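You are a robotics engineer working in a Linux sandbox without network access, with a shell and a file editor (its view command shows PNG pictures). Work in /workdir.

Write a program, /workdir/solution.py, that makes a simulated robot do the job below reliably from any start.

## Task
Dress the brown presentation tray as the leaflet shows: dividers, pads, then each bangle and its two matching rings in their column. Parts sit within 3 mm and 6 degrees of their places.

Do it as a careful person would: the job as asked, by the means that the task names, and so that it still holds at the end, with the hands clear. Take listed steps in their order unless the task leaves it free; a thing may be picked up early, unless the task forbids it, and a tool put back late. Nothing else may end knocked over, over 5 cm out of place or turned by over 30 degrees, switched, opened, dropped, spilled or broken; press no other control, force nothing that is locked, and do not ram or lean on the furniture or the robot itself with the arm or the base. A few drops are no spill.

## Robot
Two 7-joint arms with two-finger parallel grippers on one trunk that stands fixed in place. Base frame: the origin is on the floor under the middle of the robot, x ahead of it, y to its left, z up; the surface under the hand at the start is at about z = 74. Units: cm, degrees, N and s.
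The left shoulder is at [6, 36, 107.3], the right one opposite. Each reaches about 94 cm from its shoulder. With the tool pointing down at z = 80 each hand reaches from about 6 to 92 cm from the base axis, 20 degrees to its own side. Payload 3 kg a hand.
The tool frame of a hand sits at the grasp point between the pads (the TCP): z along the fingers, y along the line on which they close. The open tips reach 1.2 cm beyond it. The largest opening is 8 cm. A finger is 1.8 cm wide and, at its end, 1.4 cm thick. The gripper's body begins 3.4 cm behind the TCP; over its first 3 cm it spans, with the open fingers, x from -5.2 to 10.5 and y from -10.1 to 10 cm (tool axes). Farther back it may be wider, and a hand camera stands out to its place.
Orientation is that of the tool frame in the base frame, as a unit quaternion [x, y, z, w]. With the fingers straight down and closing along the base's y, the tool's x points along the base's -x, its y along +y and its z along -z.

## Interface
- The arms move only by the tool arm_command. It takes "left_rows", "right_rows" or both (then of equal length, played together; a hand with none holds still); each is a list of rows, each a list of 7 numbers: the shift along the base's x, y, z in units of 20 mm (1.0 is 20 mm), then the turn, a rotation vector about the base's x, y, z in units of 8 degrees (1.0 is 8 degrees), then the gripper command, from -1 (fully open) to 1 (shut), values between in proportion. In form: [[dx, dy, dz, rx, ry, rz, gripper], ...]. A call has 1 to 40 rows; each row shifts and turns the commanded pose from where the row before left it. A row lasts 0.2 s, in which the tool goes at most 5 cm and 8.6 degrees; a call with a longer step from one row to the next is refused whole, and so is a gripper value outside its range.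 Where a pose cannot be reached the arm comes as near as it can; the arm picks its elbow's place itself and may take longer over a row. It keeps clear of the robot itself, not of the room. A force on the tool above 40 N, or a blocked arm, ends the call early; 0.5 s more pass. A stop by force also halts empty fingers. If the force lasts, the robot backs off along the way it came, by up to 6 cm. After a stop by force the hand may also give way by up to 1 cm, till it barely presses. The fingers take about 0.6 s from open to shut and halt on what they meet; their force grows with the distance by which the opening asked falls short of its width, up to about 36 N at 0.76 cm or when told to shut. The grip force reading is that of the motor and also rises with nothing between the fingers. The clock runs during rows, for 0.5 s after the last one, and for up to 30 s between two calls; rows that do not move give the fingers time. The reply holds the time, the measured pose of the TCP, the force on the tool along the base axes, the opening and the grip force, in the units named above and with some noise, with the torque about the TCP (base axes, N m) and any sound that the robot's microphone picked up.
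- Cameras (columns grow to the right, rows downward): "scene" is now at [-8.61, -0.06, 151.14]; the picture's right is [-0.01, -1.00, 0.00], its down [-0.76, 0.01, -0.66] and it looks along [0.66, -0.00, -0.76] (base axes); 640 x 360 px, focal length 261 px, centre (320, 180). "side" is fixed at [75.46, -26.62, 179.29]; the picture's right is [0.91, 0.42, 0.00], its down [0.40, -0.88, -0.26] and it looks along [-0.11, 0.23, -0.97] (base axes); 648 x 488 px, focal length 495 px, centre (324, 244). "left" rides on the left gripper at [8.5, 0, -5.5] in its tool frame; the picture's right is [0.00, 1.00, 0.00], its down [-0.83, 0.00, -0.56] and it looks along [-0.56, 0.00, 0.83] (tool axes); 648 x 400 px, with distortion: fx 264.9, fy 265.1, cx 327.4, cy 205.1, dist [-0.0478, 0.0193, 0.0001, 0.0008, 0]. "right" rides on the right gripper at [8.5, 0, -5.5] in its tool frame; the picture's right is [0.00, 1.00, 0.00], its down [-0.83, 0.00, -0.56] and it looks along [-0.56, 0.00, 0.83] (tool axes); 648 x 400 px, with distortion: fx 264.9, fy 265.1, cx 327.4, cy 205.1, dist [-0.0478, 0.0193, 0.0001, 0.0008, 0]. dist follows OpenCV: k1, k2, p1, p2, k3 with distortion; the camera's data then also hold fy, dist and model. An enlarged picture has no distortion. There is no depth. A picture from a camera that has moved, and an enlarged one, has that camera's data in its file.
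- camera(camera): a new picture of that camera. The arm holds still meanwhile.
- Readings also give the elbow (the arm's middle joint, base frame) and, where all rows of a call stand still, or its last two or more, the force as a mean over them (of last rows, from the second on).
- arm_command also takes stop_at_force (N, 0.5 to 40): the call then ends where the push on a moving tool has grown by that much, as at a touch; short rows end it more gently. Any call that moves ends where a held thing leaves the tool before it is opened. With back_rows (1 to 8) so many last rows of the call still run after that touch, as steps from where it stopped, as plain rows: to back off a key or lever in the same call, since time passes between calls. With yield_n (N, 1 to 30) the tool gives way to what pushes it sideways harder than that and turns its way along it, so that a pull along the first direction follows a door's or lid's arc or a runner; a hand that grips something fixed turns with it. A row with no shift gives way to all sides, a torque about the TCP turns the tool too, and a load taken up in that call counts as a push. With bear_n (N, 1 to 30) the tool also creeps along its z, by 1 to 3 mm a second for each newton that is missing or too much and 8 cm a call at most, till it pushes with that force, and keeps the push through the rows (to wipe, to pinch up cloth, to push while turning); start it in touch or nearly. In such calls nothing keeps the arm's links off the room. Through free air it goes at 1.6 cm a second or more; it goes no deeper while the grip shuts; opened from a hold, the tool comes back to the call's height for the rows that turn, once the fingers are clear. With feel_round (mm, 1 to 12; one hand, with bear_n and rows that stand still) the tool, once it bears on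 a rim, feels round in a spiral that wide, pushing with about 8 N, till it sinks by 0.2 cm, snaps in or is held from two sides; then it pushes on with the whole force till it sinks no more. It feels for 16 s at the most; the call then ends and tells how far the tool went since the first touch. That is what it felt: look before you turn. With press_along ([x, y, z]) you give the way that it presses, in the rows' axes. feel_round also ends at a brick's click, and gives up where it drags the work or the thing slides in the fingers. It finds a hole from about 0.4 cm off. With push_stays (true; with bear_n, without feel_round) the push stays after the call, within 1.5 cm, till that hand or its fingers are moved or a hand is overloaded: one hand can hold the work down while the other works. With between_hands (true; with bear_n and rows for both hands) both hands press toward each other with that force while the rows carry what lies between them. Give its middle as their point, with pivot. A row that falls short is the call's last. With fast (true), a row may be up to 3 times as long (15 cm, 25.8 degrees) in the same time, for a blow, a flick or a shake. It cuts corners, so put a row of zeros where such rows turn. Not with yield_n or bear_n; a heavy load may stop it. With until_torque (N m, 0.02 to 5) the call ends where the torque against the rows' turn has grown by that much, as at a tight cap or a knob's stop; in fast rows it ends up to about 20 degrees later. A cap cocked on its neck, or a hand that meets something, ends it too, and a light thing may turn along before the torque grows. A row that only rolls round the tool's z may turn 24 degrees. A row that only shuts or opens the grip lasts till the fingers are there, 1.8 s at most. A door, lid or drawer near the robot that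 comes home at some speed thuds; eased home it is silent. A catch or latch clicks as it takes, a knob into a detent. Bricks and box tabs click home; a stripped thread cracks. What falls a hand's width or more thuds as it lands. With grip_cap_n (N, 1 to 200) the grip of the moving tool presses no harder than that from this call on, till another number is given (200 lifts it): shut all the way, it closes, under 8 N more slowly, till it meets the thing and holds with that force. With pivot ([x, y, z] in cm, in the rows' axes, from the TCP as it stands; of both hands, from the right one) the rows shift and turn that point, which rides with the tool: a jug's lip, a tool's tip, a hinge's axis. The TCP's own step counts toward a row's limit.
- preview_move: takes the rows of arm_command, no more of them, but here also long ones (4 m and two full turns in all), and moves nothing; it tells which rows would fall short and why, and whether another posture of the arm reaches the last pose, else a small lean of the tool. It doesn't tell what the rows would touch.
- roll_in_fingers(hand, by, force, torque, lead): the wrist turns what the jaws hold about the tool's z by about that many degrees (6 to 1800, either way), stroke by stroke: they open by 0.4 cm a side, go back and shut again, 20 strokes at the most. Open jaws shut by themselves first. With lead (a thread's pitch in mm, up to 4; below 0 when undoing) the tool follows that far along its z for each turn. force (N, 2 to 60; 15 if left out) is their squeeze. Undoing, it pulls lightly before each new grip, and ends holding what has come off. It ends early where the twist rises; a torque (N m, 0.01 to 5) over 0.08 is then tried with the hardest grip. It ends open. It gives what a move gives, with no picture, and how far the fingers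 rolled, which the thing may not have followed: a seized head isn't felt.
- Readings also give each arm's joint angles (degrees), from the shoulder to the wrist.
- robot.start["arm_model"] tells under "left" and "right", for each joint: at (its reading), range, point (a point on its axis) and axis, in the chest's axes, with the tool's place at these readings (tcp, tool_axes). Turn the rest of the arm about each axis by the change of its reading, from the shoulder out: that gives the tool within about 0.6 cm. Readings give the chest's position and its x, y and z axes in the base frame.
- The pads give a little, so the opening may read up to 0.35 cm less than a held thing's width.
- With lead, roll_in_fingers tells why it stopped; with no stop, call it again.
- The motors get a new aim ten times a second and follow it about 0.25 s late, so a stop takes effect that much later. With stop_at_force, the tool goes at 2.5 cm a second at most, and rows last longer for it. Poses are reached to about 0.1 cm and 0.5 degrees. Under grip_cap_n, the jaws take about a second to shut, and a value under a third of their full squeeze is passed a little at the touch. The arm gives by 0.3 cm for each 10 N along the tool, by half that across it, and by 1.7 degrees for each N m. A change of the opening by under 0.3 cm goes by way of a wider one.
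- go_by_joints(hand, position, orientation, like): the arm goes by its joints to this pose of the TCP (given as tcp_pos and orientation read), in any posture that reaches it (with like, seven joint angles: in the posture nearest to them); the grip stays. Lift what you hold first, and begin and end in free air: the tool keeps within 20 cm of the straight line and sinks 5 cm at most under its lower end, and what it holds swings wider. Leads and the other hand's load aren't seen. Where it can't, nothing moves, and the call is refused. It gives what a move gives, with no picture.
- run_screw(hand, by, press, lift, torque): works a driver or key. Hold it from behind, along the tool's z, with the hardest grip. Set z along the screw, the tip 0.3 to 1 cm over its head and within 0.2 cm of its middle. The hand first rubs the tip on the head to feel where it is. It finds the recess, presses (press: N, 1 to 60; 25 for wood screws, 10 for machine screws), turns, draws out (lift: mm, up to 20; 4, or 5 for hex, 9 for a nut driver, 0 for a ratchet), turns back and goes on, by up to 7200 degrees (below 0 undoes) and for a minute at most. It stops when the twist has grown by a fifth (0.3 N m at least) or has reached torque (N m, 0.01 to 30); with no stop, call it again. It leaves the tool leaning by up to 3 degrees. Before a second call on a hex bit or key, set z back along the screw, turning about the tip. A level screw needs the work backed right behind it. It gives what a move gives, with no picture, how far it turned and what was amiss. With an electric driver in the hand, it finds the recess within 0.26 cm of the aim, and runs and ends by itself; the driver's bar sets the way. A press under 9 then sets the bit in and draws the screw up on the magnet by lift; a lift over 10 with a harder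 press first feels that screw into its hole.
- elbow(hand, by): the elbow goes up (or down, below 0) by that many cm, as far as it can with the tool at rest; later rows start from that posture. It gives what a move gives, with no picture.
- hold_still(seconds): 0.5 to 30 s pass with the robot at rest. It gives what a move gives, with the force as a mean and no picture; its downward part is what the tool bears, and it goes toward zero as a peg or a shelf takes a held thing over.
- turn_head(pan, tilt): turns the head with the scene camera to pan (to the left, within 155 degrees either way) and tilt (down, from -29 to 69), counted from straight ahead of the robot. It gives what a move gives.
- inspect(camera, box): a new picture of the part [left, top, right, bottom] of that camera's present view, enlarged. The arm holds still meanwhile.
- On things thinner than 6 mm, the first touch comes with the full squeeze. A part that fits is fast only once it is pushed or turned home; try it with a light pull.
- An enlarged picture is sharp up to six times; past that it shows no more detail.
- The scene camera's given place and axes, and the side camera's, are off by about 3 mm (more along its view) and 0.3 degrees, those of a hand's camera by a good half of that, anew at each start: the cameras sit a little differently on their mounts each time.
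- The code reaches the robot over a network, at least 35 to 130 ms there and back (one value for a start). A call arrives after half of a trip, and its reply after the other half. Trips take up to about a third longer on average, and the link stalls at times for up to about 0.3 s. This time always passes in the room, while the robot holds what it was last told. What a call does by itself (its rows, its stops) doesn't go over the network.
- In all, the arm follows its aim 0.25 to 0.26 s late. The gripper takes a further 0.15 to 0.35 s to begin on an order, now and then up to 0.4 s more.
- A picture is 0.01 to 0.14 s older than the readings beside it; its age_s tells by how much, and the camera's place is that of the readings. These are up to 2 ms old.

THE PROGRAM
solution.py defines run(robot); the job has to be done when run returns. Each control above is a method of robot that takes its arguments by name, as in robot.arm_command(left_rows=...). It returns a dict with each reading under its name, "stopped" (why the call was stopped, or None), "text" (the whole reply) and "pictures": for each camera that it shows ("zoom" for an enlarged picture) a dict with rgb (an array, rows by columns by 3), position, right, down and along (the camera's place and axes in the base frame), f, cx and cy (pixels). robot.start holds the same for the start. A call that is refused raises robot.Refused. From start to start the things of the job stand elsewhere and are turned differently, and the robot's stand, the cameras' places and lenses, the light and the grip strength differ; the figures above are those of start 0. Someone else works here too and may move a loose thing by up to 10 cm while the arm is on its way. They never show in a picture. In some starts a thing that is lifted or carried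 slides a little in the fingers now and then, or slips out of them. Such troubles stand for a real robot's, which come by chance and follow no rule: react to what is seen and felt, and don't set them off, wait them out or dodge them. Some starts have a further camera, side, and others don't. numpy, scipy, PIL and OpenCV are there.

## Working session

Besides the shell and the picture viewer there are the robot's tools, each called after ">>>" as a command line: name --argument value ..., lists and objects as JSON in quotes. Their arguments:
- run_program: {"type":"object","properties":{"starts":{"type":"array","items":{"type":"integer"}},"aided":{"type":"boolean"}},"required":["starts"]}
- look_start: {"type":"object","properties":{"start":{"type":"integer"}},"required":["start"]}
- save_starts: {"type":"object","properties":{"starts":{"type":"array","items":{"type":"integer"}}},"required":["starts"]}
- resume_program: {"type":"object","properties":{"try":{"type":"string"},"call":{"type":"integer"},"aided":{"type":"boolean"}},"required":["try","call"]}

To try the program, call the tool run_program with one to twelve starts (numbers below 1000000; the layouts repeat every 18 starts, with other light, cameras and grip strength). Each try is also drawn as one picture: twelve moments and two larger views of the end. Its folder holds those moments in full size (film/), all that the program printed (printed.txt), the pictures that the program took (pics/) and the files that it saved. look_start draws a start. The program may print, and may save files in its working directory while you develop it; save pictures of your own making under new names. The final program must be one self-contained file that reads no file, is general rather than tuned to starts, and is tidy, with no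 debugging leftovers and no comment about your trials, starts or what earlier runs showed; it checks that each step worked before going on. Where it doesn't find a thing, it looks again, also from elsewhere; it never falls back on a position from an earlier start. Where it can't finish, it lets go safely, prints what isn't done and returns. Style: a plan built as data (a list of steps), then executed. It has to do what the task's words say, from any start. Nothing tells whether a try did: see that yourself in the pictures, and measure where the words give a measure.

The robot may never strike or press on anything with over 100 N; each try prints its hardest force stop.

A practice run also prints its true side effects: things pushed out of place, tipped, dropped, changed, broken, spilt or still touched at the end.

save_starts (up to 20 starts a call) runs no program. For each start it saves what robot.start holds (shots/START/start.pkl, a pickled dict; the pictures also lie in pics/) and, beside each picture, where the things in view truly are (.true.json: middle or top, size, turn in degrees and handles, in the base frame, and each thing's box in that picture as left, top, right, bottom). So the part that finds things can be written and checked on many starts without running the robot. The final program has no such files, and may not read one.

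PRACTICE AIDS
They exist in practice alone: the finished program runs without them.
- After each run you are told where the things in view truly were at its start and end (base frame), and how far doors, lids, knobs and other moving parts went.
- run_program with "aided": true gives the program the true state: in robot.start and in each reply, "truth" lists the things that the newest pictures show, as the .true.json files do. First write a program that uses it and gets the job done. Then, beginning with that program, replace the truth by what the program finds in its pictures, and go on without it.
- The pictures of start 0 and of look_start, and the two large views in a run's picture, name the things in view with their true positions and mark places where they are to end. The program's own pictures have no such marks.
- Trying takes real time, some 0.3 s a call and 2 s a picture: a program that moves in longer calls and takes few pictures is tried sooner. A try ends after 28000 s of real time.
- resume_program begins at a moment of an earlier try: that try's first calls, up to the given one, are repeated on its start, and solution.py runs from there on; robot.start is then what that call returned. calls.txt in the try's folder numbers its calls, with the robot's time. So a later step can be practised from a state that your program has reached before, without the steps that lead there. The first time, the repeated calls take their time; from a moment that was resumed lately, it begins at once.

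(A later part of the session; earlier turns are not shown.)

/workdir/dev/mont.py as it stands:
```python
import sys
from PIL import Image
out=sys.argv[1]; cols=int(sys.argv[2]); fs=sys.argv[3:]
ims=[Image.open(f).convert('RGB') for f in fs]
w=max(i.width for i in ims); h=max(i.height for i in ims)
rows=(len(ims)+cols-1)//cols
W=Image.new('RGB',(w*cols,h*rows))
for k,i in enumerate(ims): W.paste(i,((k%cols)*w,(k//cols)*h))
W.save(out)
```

```bash
cd /workdir; head -26 runs/004_start0/printed.txt | cut -c1-130; ls runs/004_start0/pics | grep png | tr '\n' ' '
```

```text
left t 2.6 to [ 50  40 100] err [-0.09  0.02  0.05] [-0.11 -0.11 -0.11] f [ 0.1 -0.9 -0.7] w 8.01 
right t 5.2 to [61.15  0.   89.7 ] err [-0.15  0.07  0.09] [-0.11  0.11  0.  ] f [ 0.7 -0.3  0.4] w 8.0 
right t 6.1 to [61.15  0.   89.7 ] err [-0.17  0.11  0.02] [0. 0. 0.] f [-0.8  0.2  0. ] w 8.0 
right t 7.8 to [68.02  0.   89.93] err [-0.54 -0.1   0.08] [ 0.   -1.98  0.  ] f [ 0.1  0.5 -0.6] w 8.0 
right t 8.7 to [68.02  0.   89.93] err [-0.55 -0.1   0.03] [-0.14 -1.87 -0.08] f [ 0.3  0.6 -0.1] w 8.0 
right t 11.3 to [63.07 -3.33 89.7 ] err [-0.55 -0.02 -0.02] [ 1.36 -1.2   0.16] f [ 0.4 -0.2  0. ] w 8.0 
right t 12.2 to [63.07 -3.33 89.7 ] err [-0.54 -0.03 -0.02] [ 1.3 -1.1  0. ] f [ 0.4 -0.1 -0.4] w 8.0 
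right t 13.6 to [65.   -3.85 89.7 ] err [-0.54 -0.05  0.03] [ 1.78 -0.    0.16] f [-0.7  0.6 -0.1] w 8.0 
right t 14.6 to [65.   -3.85 89.7 ] err [-0.52 -0.05  0.03] [ 1.86 -0.08 -0.16] f [-0.4  0.5  0. ] w 8.0 
right t 19.2 to [63.07  3.33 89.7 ] err [-0.63 -0.02 -0.08] [-1.48 -0.73 -0.1 ] f [-0.8 -0.2 -0.1] w 8.0 
right t 20.1 to [63.07  3.33 89.7 ] err [-0.61 -0.01 -0.05] [-1.48 -0.73  0.1 ] f [ 0.2  0.3 -0.8] w 8.0 
right t 22.5 to [ 65.08 -11.5   84.91] err [-0.59  0.01  0.1 ] [ 0.11 -2.06  0.  ] f [-0.6 -0.2 -0.4] w 8.0 
right t 23.4 to [ 65.08 -11.5   84.91] err [-0.61  0.    0.08] [ 0.11 -1.95 -0.23] f [0.1 0.2 0.1] w 8.0 
right t 24.9 to [72.58 -3.8  84.91] err [-0.61  0.01 -0.05] [ 0.   -1.83 -0.23] f [-0.1  0.1  0.4] w 8.0 
right t 25.9 to [72.58 -3.8  84.91] err [-0.62  0.01 -0.04] [ 0.11 -1.95 -0.23] f [ 0.1 -0.1 -0.3] w 8.0 
right t 28.1 to [ 70.97 -27.5   88.05] err [-0.53 -0.13 -0.18] [ 0.23 -2.06 -0.11] f [0.  0.7 0.2] w 8.0 
right t 29.1 to [ 70.97 -27.5   88.05] err [-0.51 -0.16 -0.19] [ 0.11 -1.95 -0.23] f [-0.1  0.4  0. ] w 8.0 
right t 32.2 to [ 73.7  -30.23  88.05] err [-0.47  0.01 -0.04] [ 1.78 -0.    0.16] f [ 0.3 -0.1 -1. ] w 8.0 
right t 33.1 to [ 73.7  -30.23  88.05] err [-0.47  0.05  0.  ] [ 1.78 -0.16 -0.16] f [ 0.2 -1.3  0. ] w 8.0 
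right t 36.2 to [ 57.52 -23.5   83.74] err [-0.57 -0.15  0.05] [-0.11 -1.95 -0.11] f [-0.5 -0.5 -1. ] w 8.0 
right t 37.1 to [ 57.52 -23.5   83.74] err [-0.56 -0.1   0.05] [-0.11 -1.83  0.11] f [ 1.  -0.2  0.4] w 8.0 
right t 38.7 to [ 54.29 -23.5   82.81] err [-0.52 -0.13  0.04] [ 0.14 -1.93 -0.09] f [-0.8 -1.  -0.8] w 8.0 
right t 39.7 to [ 54.29 -23.5   82.81] err [-0.53 -0.05  0.02] [-0.09 -1.96 -0.14] f [ 0.3 -0.5  0.2] w 8.0 
right t 42.7 to [ 50 -35 100] err [-0.5  -0.06 -0.16] [ 0.23 -2.06  0.  ] f [-0.4 -0.2  0.4] w 8.0 
left t 45.3 to [63.39 18.7  86.4 ] err [ 0.05  0.06 -0.09] [0.11 0.11 0.  ] f [-0.4 -0.1  0.8] w 8.01 
left t 46.2 to [63.39 18.7  86.4 ] err [ 0.01  0.08 -0.09] [0. 0. 0.] f [-0.4  0.3 -0.7] w 8.01 
000_left.png 000_right.png 000_scene.png 000_side.png 005_right.png 008_right.png 009_zoom.png 013_right.png 016_right.png 020_right.png 023_right.png 024_zoom.png 028_right.png 029_zoom.png 032_right.png 033_zoom.png 037_right.png 038_zoom.png 041_right.png 042_zoom.png 044_zoom.png 047_right.png 048_zoom.png 053_left.png 054_zoom.png 058_left.png 059_zoom.png 062_left.png 063_zoom.png 067_left.png 068_zoom.png 071_left.png 072_zoom.png 076_left.png 077_zoom.png 081_left.png 082_zoom.png 084_left.png 085_zoom.png 087_left.png 088_zoom.png 
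```

```bash
cd /workdir; P=runs/004_start0/pics; python3 dev/mont.py dev/m1.png 3 $P/{005_right,008_right,013_right,024_zoom,029_zoom,032_right,037_right,044_zoom,048_zoom}.png;  python3 dev/mont.py dev/m2.png 3 $P/{054,059,063,068,072,077}_zoom.png $P/{084_left,085_zoom,088_zoom}.png
```

```text
(no output)
```

View /workdir/dev/m1.png

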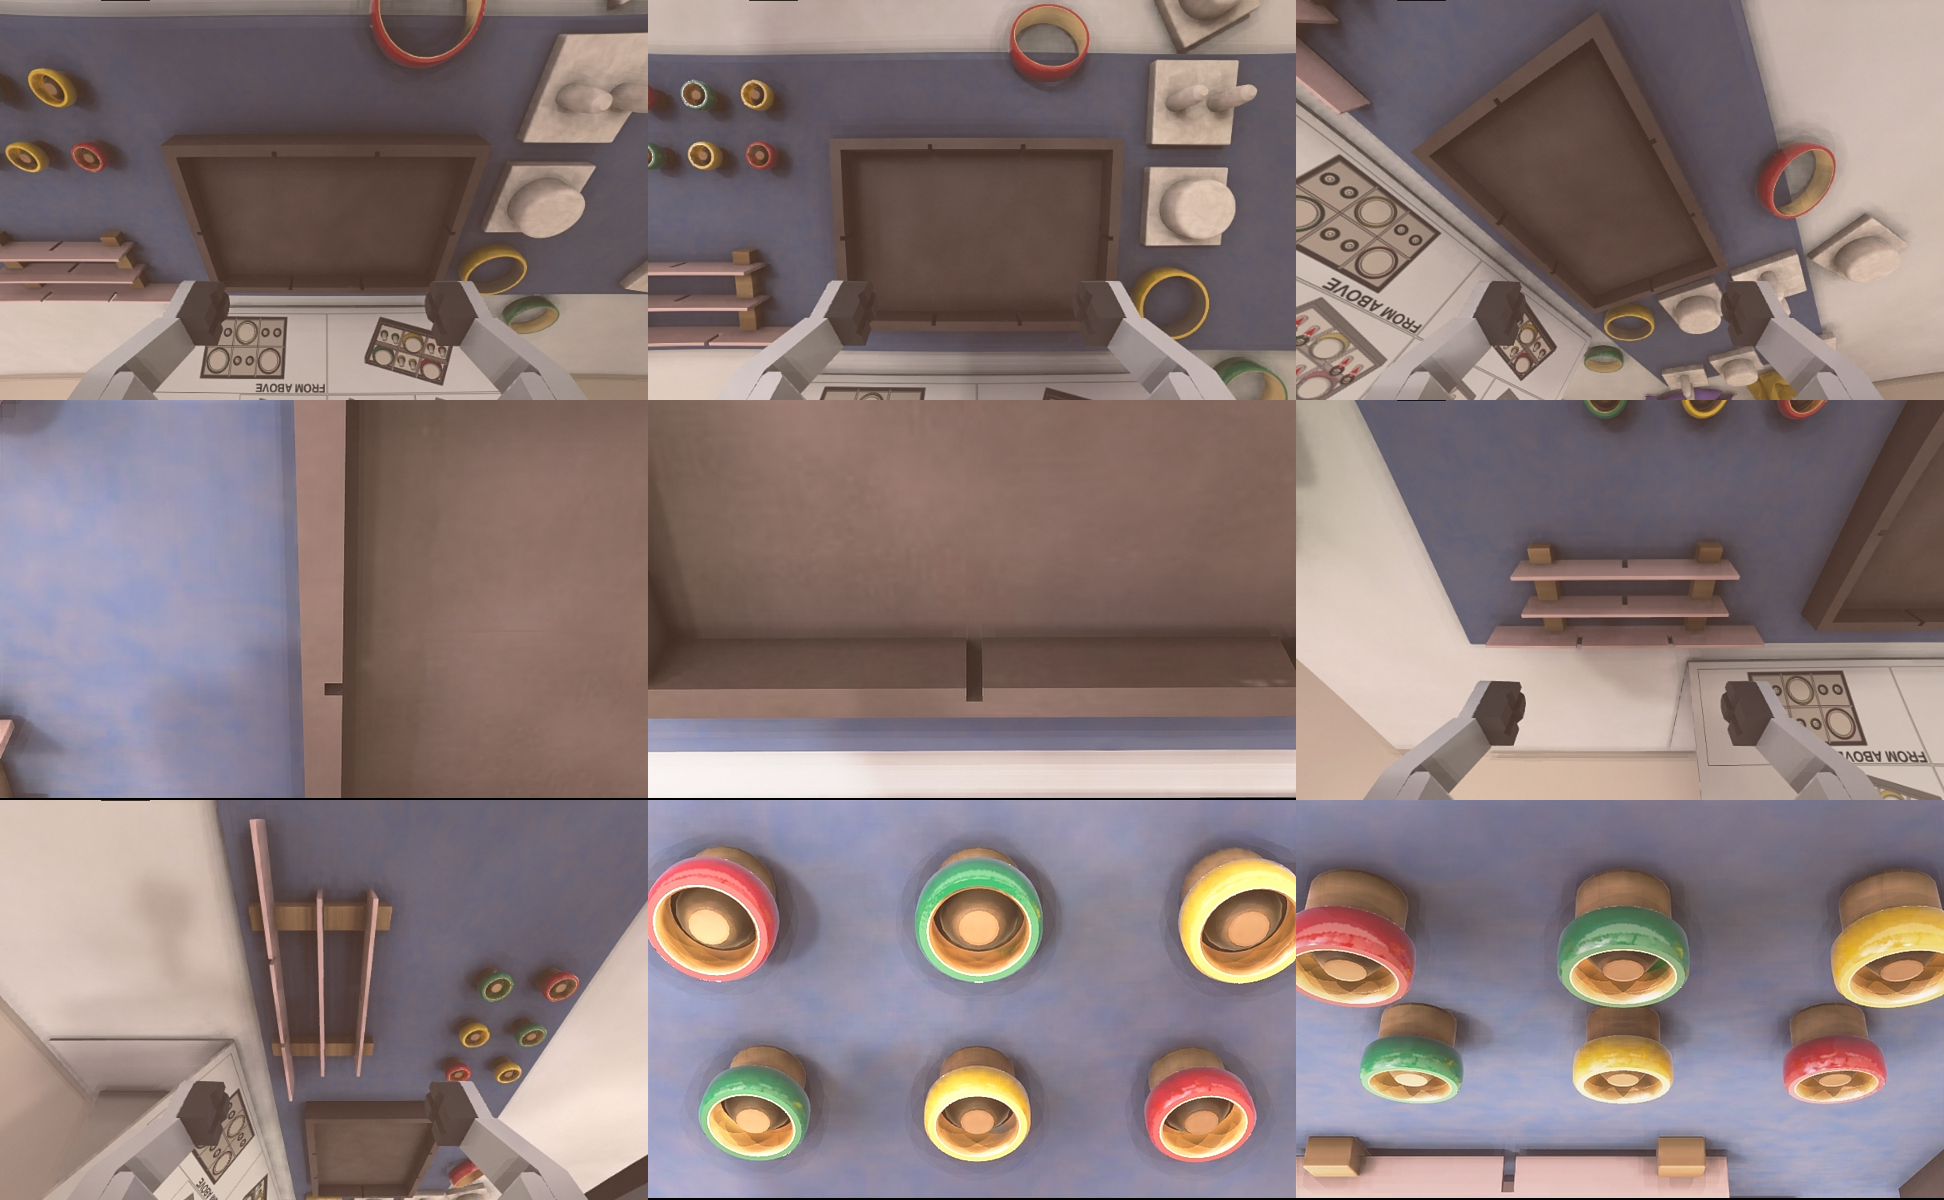

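View /workdir/dev/m2.png

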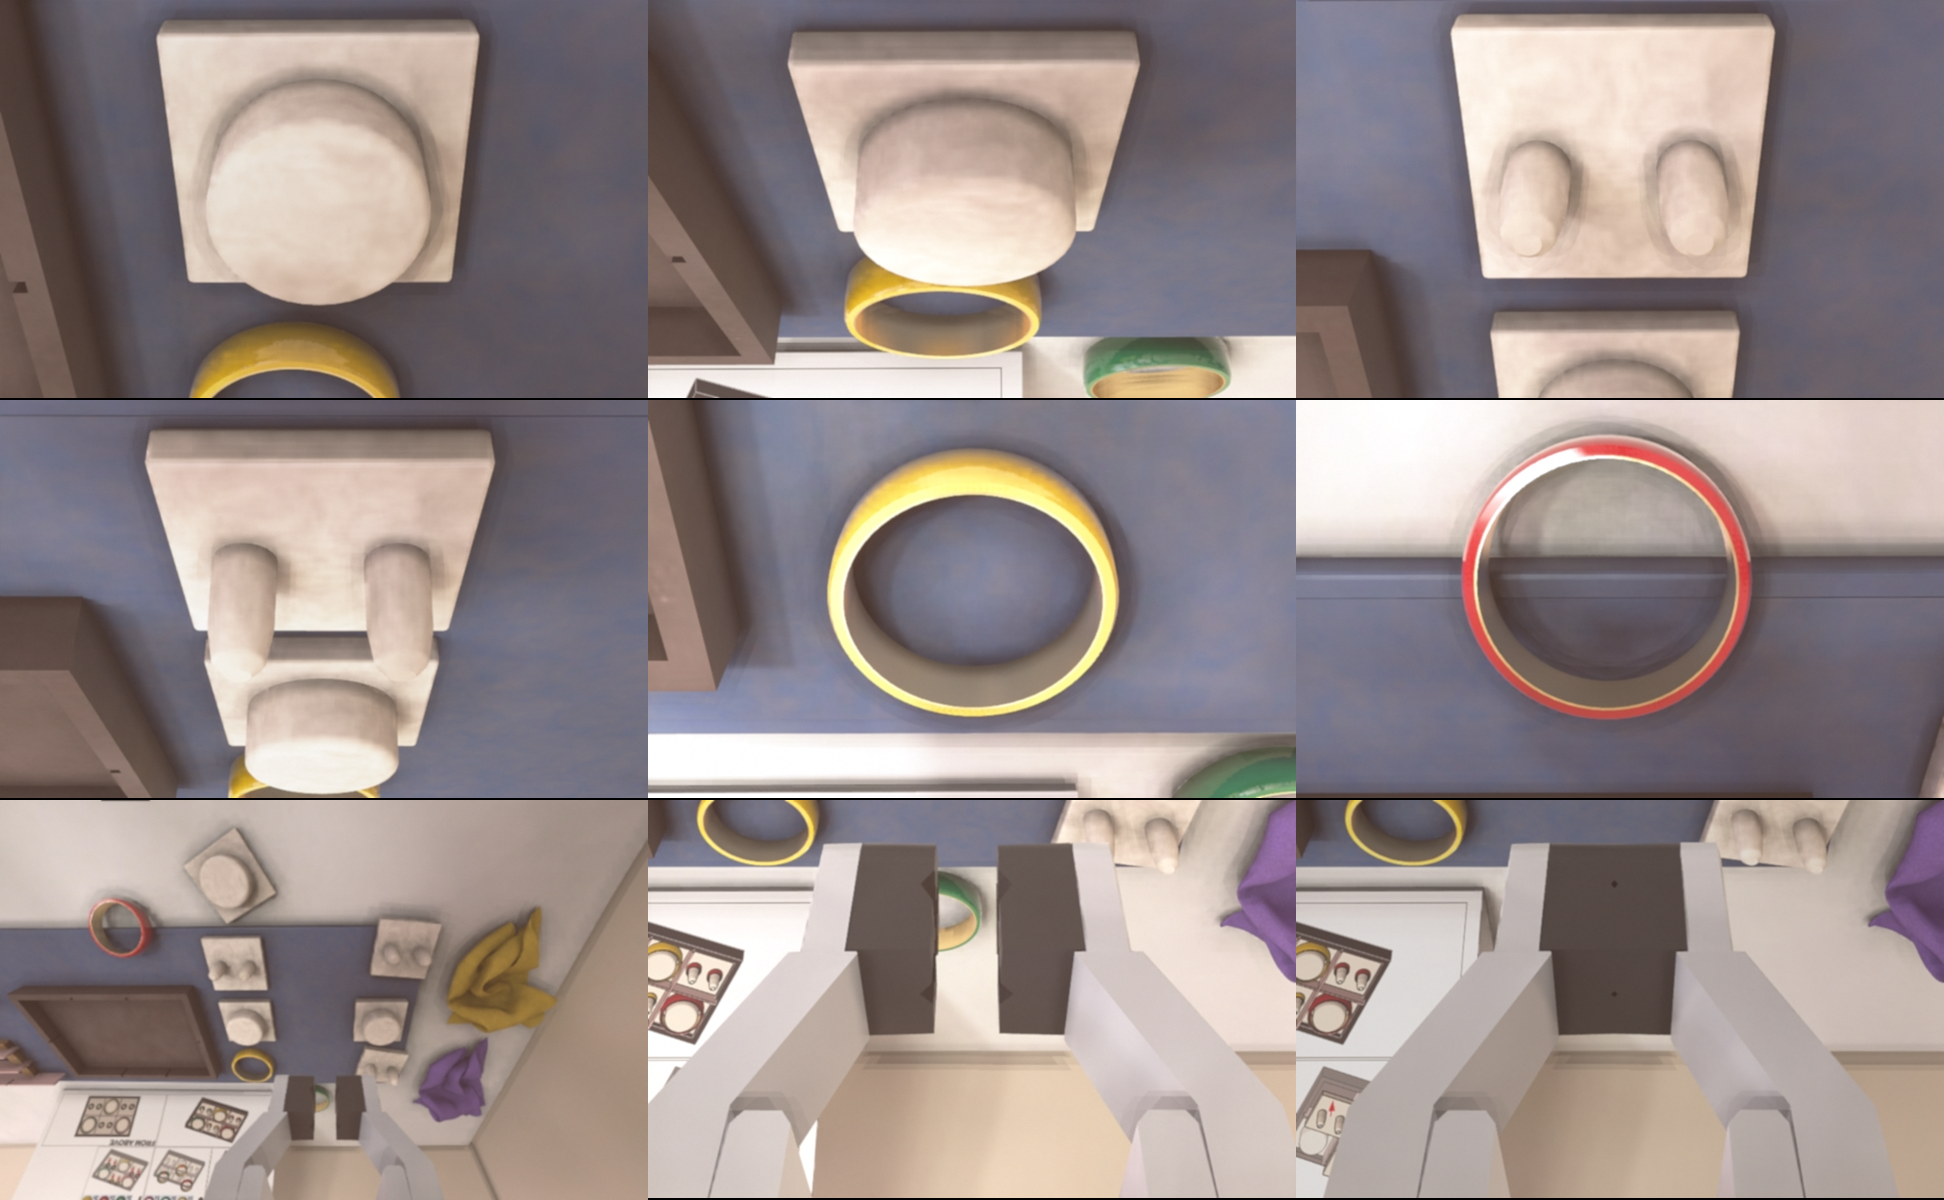

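```bash
cd /workdir; cat > dev/v0.py <<'E'
import numpy as np, cv2, json
from scipy.spatial.transform import Rotation as Rot
from scipy.optimize import least_squares
from PIL import Image
def load(f):
    p=json.load(open(f.replace('.png','.json'))); p['rgb']=np.array(Image.open(f).convert('RGB'))
    return p
class V:
    def __init__(s,p,name=''):
        s.name=name
        s.rgb=p['rgb']; s.img=cv2.GaussianBlur(s.rgb.astype(np.float32),(0,0),0.7)
        s.pos=np.array(p['position'],float); s.A=Rot.from_matrix(np.array([p['right'],p['down'],p['along']]).T).as_matrix()
        s.f=np.array([p['f'],p.get('fy',p['f'])]); s.c=np.array([p['cx'],p['cy']]); s.dist=p.get('dist')
    def proj(s,X,cal=np.zeros(9)):
        Y=((X-s.pos)@s.A-cal[:3])@Rot.from_rotvec(np.radians(cal[3:6])).as_matrix()
        x=Y[:,:2]/Y[:,2:]
        if s.dist is not None:
            k1,k2,p1,p2,k3=s.dist; r2=(x*x).sum(1,keepdims=True); a,b=x[:,:1],x[:,1:]
            x=x*(1+k1*r2+k2*r2**2)+np.hstack([2*p1*a*b+p2*(r2+2*a*a),p1*(r2+2*b*b)+2*p2*a*b])
        return x*s.f*(1+cal[6])+s.c+cal[7:9]
    def edges(s,uv,n,w):
        t=np.arange(-w-1,w+1.01,0.5); tn=np.stack([-n[:,1],n[:,0]],1)
        pr=0
        for k in(-1,0,1):
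            q=(uv+k*tn)[:,None]+t[None,:,None]*n[:,None]
            pr=pr+cv2.remap(s.img,q[...,0].astype(np.float32),q[...,1].astype(np.float32),cv2.INTER_CUBIC,borderMode=cv2.BORDER_REPLICATE)/3
        g=np.linalg.norm(pr[:,2:]-pr[:,:-2],axis=2); t=t[1:-1]
        i=np.argmax((g*np.exp(-0.5*(t/w)**2))[:,1:-1],1)+1; k=np.arange(len(i))
        for _ in range(2): i=np.clip(i+(g[k,i+1]>g[k,i])-(g[k,i-1]>g[k,i]).astype(int),1,len(t)-2)
        a,b,c=g[k,i-1],g[k,i],g[k,i+1]
        return t[i]+0.5*np.clip(0.5*(a-c)/np.minimum(a-2*b+c,-1e-6),-1,1),b
def ba(views,model,x0,names,sig,ws=(10,6,4,3,2,2),draw=None):
    """model(x,view)-> segments (N,2,3) ; x[:9] = camera cal"""
    x=np.array(x0,float); x0=x.copy(); sig=np.array(sig,float)
    for w in ws:
        obs=[]
        for v in views:
            S=model(x,v); uv=v.proj(S.reshape(-1,3),x[:9]).reshape(-1,2,2); L=np.linalg.norm(uv[:,1]-uv[:,0],axis=1)
            idx=[];fr=[]
            for i,l in enumerate(L):
                m=int(np.clip(l/5,1,300)); idx+=[i]*m; fr+=list((np.arange(m)+.5)/m)
            idx=np.array(idx); fr=np.array(fr)[:,None]
            P=S[idx,0]*(1-fr)+S[idx,1]*fr; u=v.proj(P,x[:9]); t=v.proj(P+(S[idx,1]-S[idx,0])*1e-3,x[:9])-u; t/=np.linalg.norm(t,axis=1,keepdims=True)+1e-12
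            n=np.stack([-t[:,1],t[:,0]],1); H,W=v.rgb.shape[:2]
            ok=(u[:,0]>6)&(u[:,0]<W-6)&(u[:,1]>6)&(u[:,1]<H-6)&((P-v.pos)@v.A[:,2]>3)
            if v.dist is not None: ok&=~((u[:,1]>275)&(np.abs(u[:,0]-327)>95))
            d,g=v.edges(u,n,w*(1 if v.dist is not None else 1.5)); ok&=g>2.5
            obs.append((v,idx[ok],fr[ok],(u+d[:,None]*n)[ok],n[ok]))
        def res(x):
            r=[]
            for v,idx,fr,u,n in obs:
                S=model(x,v); r.append(((v.proj(S[idx,0]*(1-fr)+S[idx,1]*fr,x[:9])-u)*n).sum(1))
            return r
        sol=least_squares(lambda y:np.concatenate(res(x0+y*sig)+[y*0.3]),(x-x0)/sig,loss='cauchy',f_scale=max(.4,w/6),max_nfev=15); x=x0+sol.x*sig
    print(' '.join(f'{n}={a:.3f}' for n,a in zip(names,x)))
    print([ (v.name,len(r),round(float(np.median(np.abs(r))),2)) for (v,*_),r in zip(obs,res(x))])
    if draw:
        ims=[]
        for (v,idx,fr,u,n),r in zip(obs,res(x)):
            im=np.zeros((400,648,3),np.uint8); im[:v.rgb.shape[0],:v.rgb.shape[1]]=v.rgb
            for q,e in zip(u+n*r[:,None],r): cv2.circle(im,tuple(np.round(q).astype(int)),1,(0,255,0) if abs(e)<.7 else (255,0,0),-1)
            ims.append(im)
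        while len(ims)%3: ims.append(ims[0]*0)
        Image.fromarray(np.vstack([np.hstack(ims[i:i+3]) for i in range(0,len(ims),3)])).save(draw)
    return x
def loop(P): P=np.array(P,float); return np.stack([P,np.roll(P,-1,0)],1)
CN='tx ty tz rx ry rz f cx cy'.split()
E
cat > dev/geo_tray.py <<'E'
from v0 import *
P='/workdir/runs/004_start0/pics/'
views=[V(load(P+n+'.png'),n) for n in '005_right 008_right 009_zoom 013_right 016_right 020_right 023_right 024_zoom 028_right 029_zoom 032_right 037_right'.split()]
def model(x,v):
    X,Y,Z,yaw,a,b,ai,bi,gw,gd,gy=x[9:]
    g=gw/2
    inner=[(bi,ai),(bi,gy+g),(bi+gd,gy+g),(bi+gd,gy-g),(bi,gy-g),(bi,-gy+g),(bi+gd,-gy+g),(bi+gd,-gy-g),(bi,-gy-g),(bi,-ai),(g,-ai),(g,-ai-gd),(-g,-ai-gd),(-g,-ai)]
    inner=inner+[(-p,-q) for p,q in inner]
    S=np.concatenate([loop([(p,q,0) for p,q in inner]),loop([(b,a,0),(b,-a,0),(-b,-a,0),(-b,a,0)])])
    return S@Rot.from_euler('z',yaw,degrees=True).as_matrix().T+[X,Y,Z]
x=ba(views,model,[0]*9+[65,0,77.8,0,12,8.3,11.05,7.3,.36,.45,3.75],CN+'X Y Z yaw a b ai bi gw gd gy'.split(),[.2]*6+[.005,1,1]+[.3]*11,draw='/workdir/dev/m1.png')
E
cd dev; python3 geo_tray.py; cat ../runs/004_start0/pics/009_zoom.json; python3 - <<'E'
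import pickle,numpy as np
from scipy.spatial.transform import Rotation as Rot
for i in range(0,18,3):
    s=pickle.load(open(f'/workdir/shots/{i}/start.pkl','rb'))
    for h in('left','right'):
        p=s['pictures'][h]; R=Rot.from_quat(s[h+'_orientation']).as_matrix()
        print(i,h,np.round((p['position']-s[h+'_tcp_pos'])@R,2),np.round(p['along']@R,4),np.round(p['right']@R,4),p['f'],p['fy'],p['cx'],p['cy'],p['dist'][:2])
E
```

```text
tx=0.055 ty=0.609 tz=-0.720 rx=0.156 ry=-0.162 rz=-0.092 f=-0.015 cx=-0.432 cy=1.641 X=65.655 Y=-0.049 Z=78.256 yaw=0.033 a=12.006 b=7.813 ai=11.097 bi=7.516 gw=0.329 gd=0.002 gy=3.732
[('005_right', 135, 0.7), ('008_right', 147, 0.18), ('009_zoom', 379, 0.19), ('013_right', 252, 0.47), ('016_right', 177, 0.2), ('020_right', 245, 0.23), ('023_right', 125, 0.15), ('024_zoom', 163, 0.14), ('028_right', 325, 0.2), ('029_zoom', 237, 0.3), ('032_right', 152, 0.3), ('037_right', 40, 0.24)]
{"position": [62.5, -0.12, 98.79], "right": [0.0002, 1.0, 0.0002], "down": [0.9943, -0.0002, 0.1062], "along": [0.1062, 0.0002, -0.9943], "f": 516.0, "cx": 325.3, "cy": 199.0, "age_s": 0.081}0 left [ 8.56  0.04 -5.54] [-5.614e-01  4.000e-04  8.275e-01] [-2.e-04  1.e+00 -7.e-04] 264.9 265.1 327.4 205.1 [-0.0478  0.0193]
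0 right [ 8.56 -0.04 -5.48] [-5.615e-01  5.000e-04  8.275e-01] [ 0.e+00  1.e+00 -7.e-04] 264.9 265.1 327.4 205.1 [-0.0478  0.0193]
3 left [ 8.61  0.02 -5.51] [-5.621e-01 -4.000e-04  8.272e-01] [-1.e-03  1.e+00 -1.e-04] 264.9 265.1 327.4 205.1 [-0.0478  0.0193]
3 right [ 8.52 -0.05 -5.47] [-5.624e-01 -6.000e-04  8.270e-01] [-1.2e-03  1.0e+00 -2.0e-04] 264.9 265.1 327.4 205.1 [-0.0478  0.0193]
6 left [ 8.39  0.02 -5.56] [-0.562  -0.0017  0.8271] [-1.7e-03  1.0e+00  9.0e-04] 264.9 265.1 327.4 205.1 [-0.0478  0.0193]
6 right [ 8.51  0.1  -5.45] [-0.5621 -0.0016  0.8271] [-1.5e-03  1.0e+00  8.0e-04] 264.9 265.1 327.4 205.1 [-0.0478  0.0193]
9 left [ 8.55  0.07 -5.53] [-5.631e-01  4.000e-04  8.264e-01] [1.5e-03 1.0e+00 6.0e-04] 264.9 265.1 327.4 205.1 [-0.0478  0.0193]
9 right [ 8.58 -0.05 -5.48] [-0.5627  0.      0.8267] [1.2e-03 1.0e+00 9.0e-04] 264.9 265.1 327.4 205.1 [-0.0478  0.0193]
12 left [ 8.57  0.05 -5.54] [-5.627e-01 -8.000e-04  8.266e-01] [-5.e-04  1.e+00  7.e-04] 264.9 265.1 327.4 205.1 [-0.0478  0.0193]
12 right [ 8.58 -0.06 -5.48] [-0.5626 -0.0016  0.8267] [-0.001   1.      0.0011] 264.9 265.1 327.4 205.1 [-0.0478  0.0193]
15 left [ 8.48  0.07 -5.54] [-0.5628 -0.001   0.8266] [0.     1.     0.0012] 264.9 265.1 327.4 205.1 [-0.0478  0.0193]
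15 right [ 8.59  0.06 -5.45] [-0.5625 -0.0011  0.8268] [-2.0e-04  1.0e+00  1.3e-03] 264.9 265.1 327.4 205.1 [-0.0478  0.0193]
```

View /workdir/dev/m1.png

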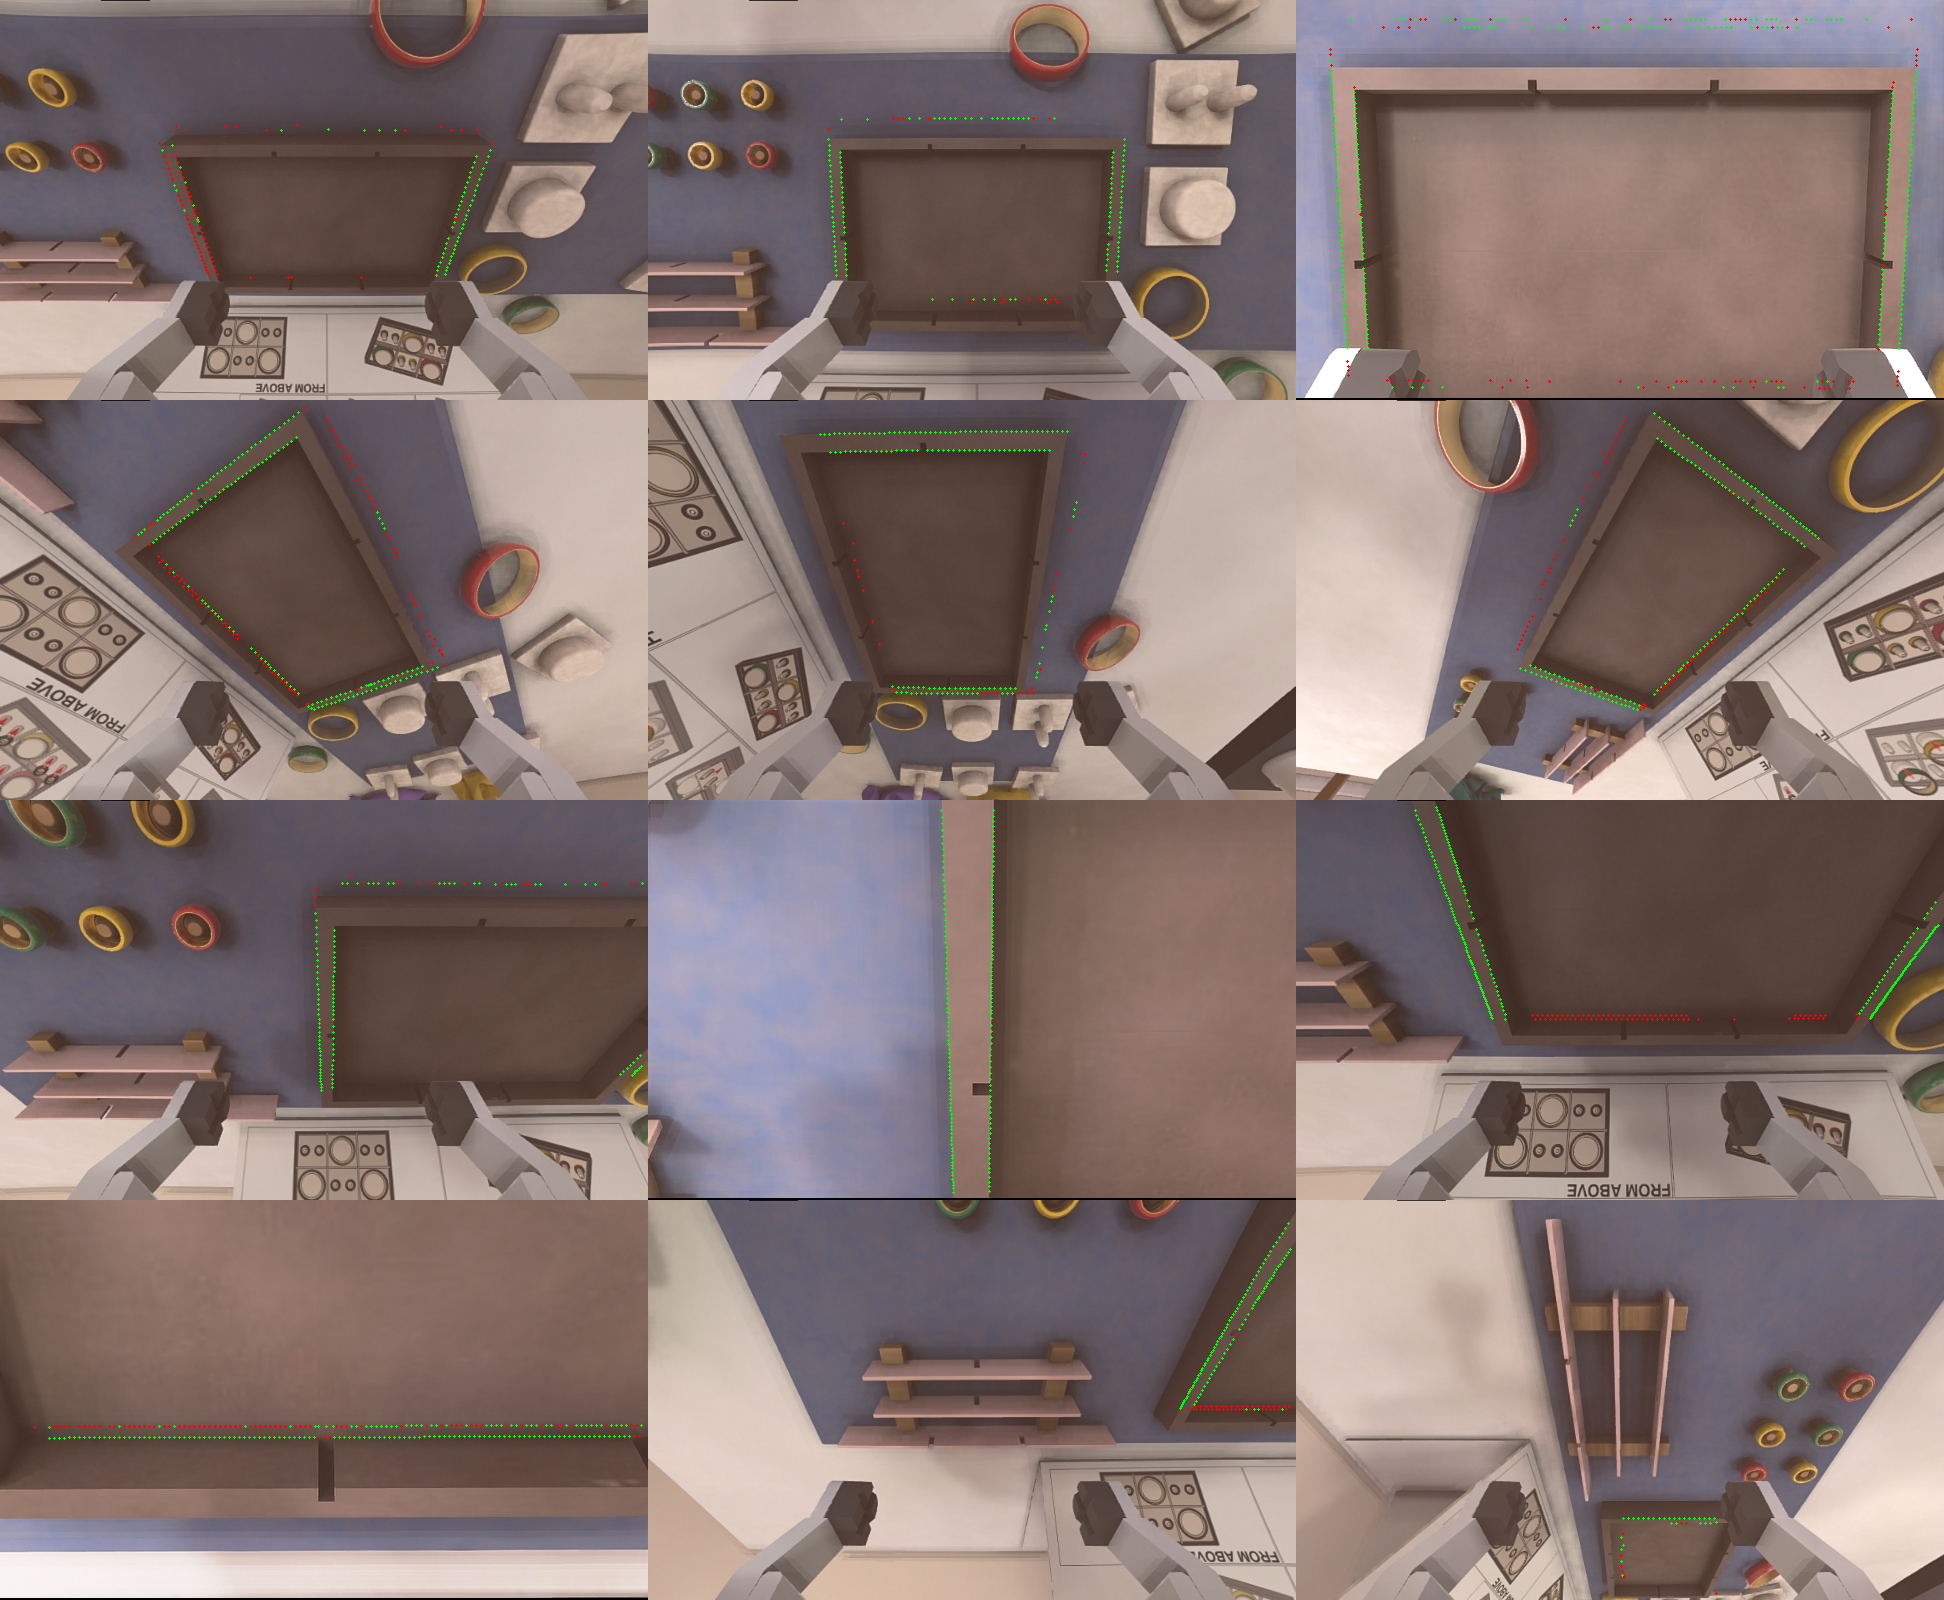

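```bash
cd /workdir/dev; sed -i 's/\[65,0,77.8,0,12,8.3,11.05,7.3,.36,.45,3.75\]/[67.5,0,77.8,0,12,8.25,11.1,7.35,.36,.45,3.75]/; s/\[.2\]\*6+\[.005,1,1\]/[.2]*6+[.0001,.5,.5]/' geo_tray.py; python3 geo_tray.py;  python3 -c "
from PIL import Image
i=Image.open('m1.png'); i.crop((0,0,1944,800)).resize((1458,600)).save('m1.png')"
```

```text
tx=0.021 ty=-0.150 tz=-0.132 rx=0.118 ry=-0.097 rz=-0.068 f=0.000 cx=-0.618 cy=-0.501 X=67.426 Y=-0.044 Z=77.244 yaw=0.031 a=12.016 b=8.260 ai=11.111 bi=7.355 gw=0.363 gd=0.400 gy=3.750
[('005_right', 311, 0.19), ('008_right', 303, 0.12), ('009_zoom', 449, 0.09), ('013_right', 351, 0.14), ('016_right', 363, 0.13), ('020_right', 354, 0.14), ('023_right', 260, 0.11), ('024_zoom', 154, 0.1), ('028_right', 366, 0.15), ('029_zoom', 257, 0.09), ('032_right', 156, 0.13), ('037_right', 80, 0.34)]
```

View /workdir/dev/m1.png

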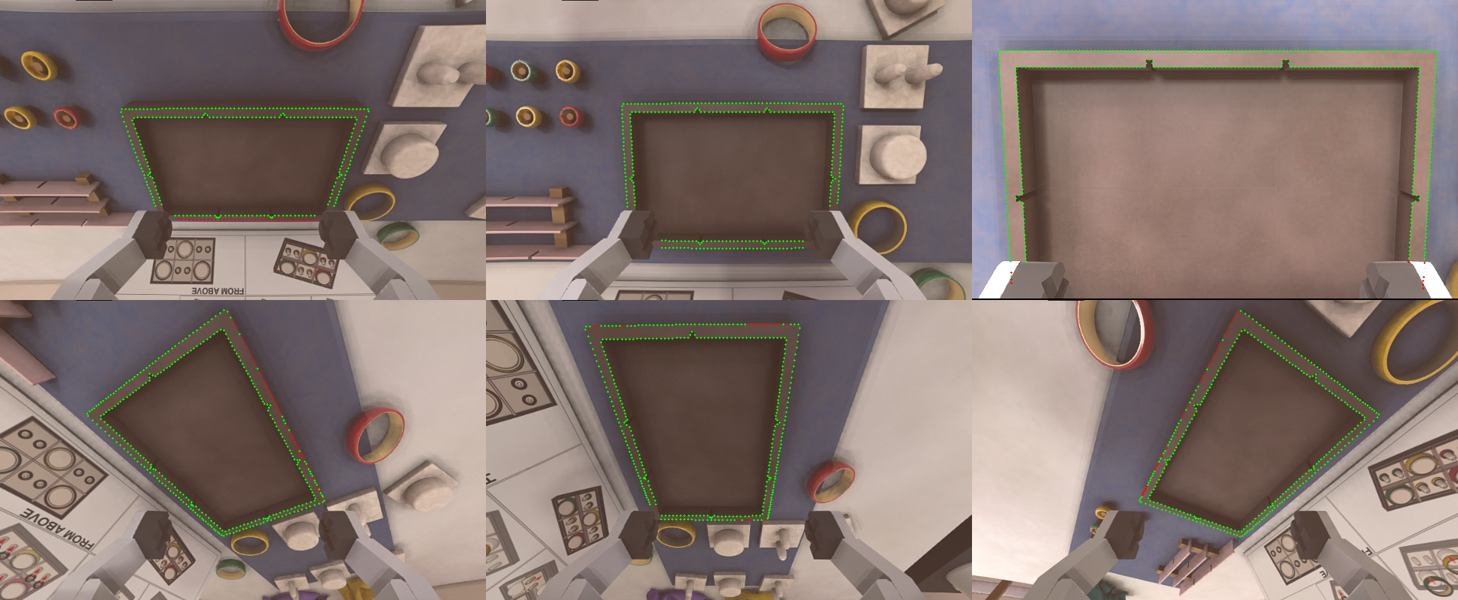

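```bash
cd /workdir/dev; cat > geo2.py <<'E'
from v0 import *
P='/workdir/runs/004_start0/pics/'
def vs(s): return [V(load(P+n+'.png'),n) for n in s.split()]
CR=[.021,-.15,-.132,.118,-.097,-.068,0,-.5,-.5]; FIX=[1e-5]*9
def circ(c,r,n=60,a0=0,a1=2*np.pi):
    a=np.linspace(a0,a1,n+1); Q=np.stack([c[0]+r*np.cos(a),c[1]+r*np.sin(a),c[2]+0*a],1); return np.stack([Q[:-1],Q[1:]],1)
def div(x,v):
    X1,X2,X3,Y,Z,l,s,t=x[9:]
    return np.concatenate([loop([(X+t,Y+a,Z),(X+t,Y-a,Z),(X-t,Y-a,Z),(X-t,Y+a,Z)]) for X,a in((X1,s),(X2,s),(X3,l))]+[np.array([[(X-t,Y+k*a,Z),(X-t,Y+k*a,Z-2.4)] for X,a in((X1,s),(X3,l)) for k in(1,-1)])])
ba(vs('032_right 033_zoom 037_right 038_zoom'),div,CR+[70.5,73.7,76.9,-27.5,77.8,11.45,7.7,.15],CN+'X1 X2 X3 Y Z l s t'.split(),FIX+[.2]*8,ws=(3,2,2,1.5),draw='a.png')
def ring(x,v):
    X,Y,Z,ri,rc,zc=x[9:]
    return np.concatenate([np.concatenate([circ((X+a,Y+b,Z),ri,30),circ((X+a,Y+b,zc),rc,16)]) for a in(-2.5,2.5) for b in(-5,0,5)])
ba(vs('042_zoom 044_zoom 048_zoom'),ring,CR+[58,-23.5,76.8,.9,.35,76.3],CN+'X Y Z ri rc zc'.split(),FIX+[.2]*6,ws=(5,3,2,1.5),draw='b.png')
def pad(x,v):
    X,Y,Z,h,Zb,X2=x[9:]
    return np.concatenate([np.concatenate([loop([(A+h,Y+h,Z),(A+h,Y-h,Z),(A-h,Y-h,Z),(A-h,Y+h,Z)]),[[(A-h,Y+h,Zb),(A-h,Y-h,Zb)]]]) for A in(X,X2)])
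x=ba(vs('053_left 054_zoom 058_left 059_zoom 062_left 063_zoom 067_left 068_zoom 071_left 076_left'),pad,[0]*7+[-.5,-.5]+[65,18.7,75.8,3.55,75,56],CN+'X Y Z h Zb X2'.split(),[.2]*6+[1e-5]*3+[.001,.001,.3,.1,.001,.001],ws=(5,3,2,1.5),draw='c.png')
E
python3 geo2.py; python3 -c "
from PIL import Image
W=Image.new('RGB',(1944,1200))
a=Image.open('a.png'); W.paste(a.crop((648,0,1296,400)),(0,0)); W.paste(a.crop((0,400,648,800)),(648,0)); b=Image.open('b.png'); W.paste(b.crop((648,0,1296,400)),(1296,0));W.paste(b.crop((1296,0,1944,400)),(0,400))
c=Image.open('c.png'); W.paste(c.crop((648,0,1296,400)),(648,400)); W.paste(c.crop((648,800,1296,1200)),(1296,400)); W.crop((0,0,1944,800)).save('m1.png')"
```

```text
tx=0.021 ty=-0.150 tz=-0.132 rx=0.118 ry=-0.097 rz=-0.068 f=0.000 cx=-0.500 cy=-0.500 X1=70.417 X2=73.621 X3=76.829 Y=-27.562 Z=77.749 l=11.420 s=7.668 t=0.145
[('032_right', 303, 0.11), ('033_zoom', 595, 0.13), ('037_right', 267, 0.09), ('038_zoom', 467, 0.15)]
tx=0.021 ty=-0.150 tz=-0.132 rx=0.118 ry=-0.097 rz=-0.068 f=-0.000 cx=-0.500 cy=-0.500 X=57.905 Y=-23.555 Z=76.742 ri=0.939 rc=0.378 zc=76.566
[('042_zoom', 276, 0.38), ('044_zoom', 313, 0.34), ('048_zoom', 295, 0.31)]
tx=0.049 ty=0.169 tz=-0.110 rx=-0.042 ry=-0.031 rz=0.091 f=-0.000 cx=-0.500 cy=-0.500 X=65.018 Y=18.700 Z=75.948 h=3.543 Zb=75.184 X2=56.000
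[('053_left', 163, 0.18), ('054_zoom', 257, 0.13), ('058_left', 166, 0.2), ('059_zoom', 224, 0.2), ('062_left', 158, 0.17), ('063_zoom', 399, 0.19), ('067_left', 132, 0.21), ('068_zoom', 360, 0.13), ('071_left', 74, 0.26), ('076_left', 70, 0.56)]
```

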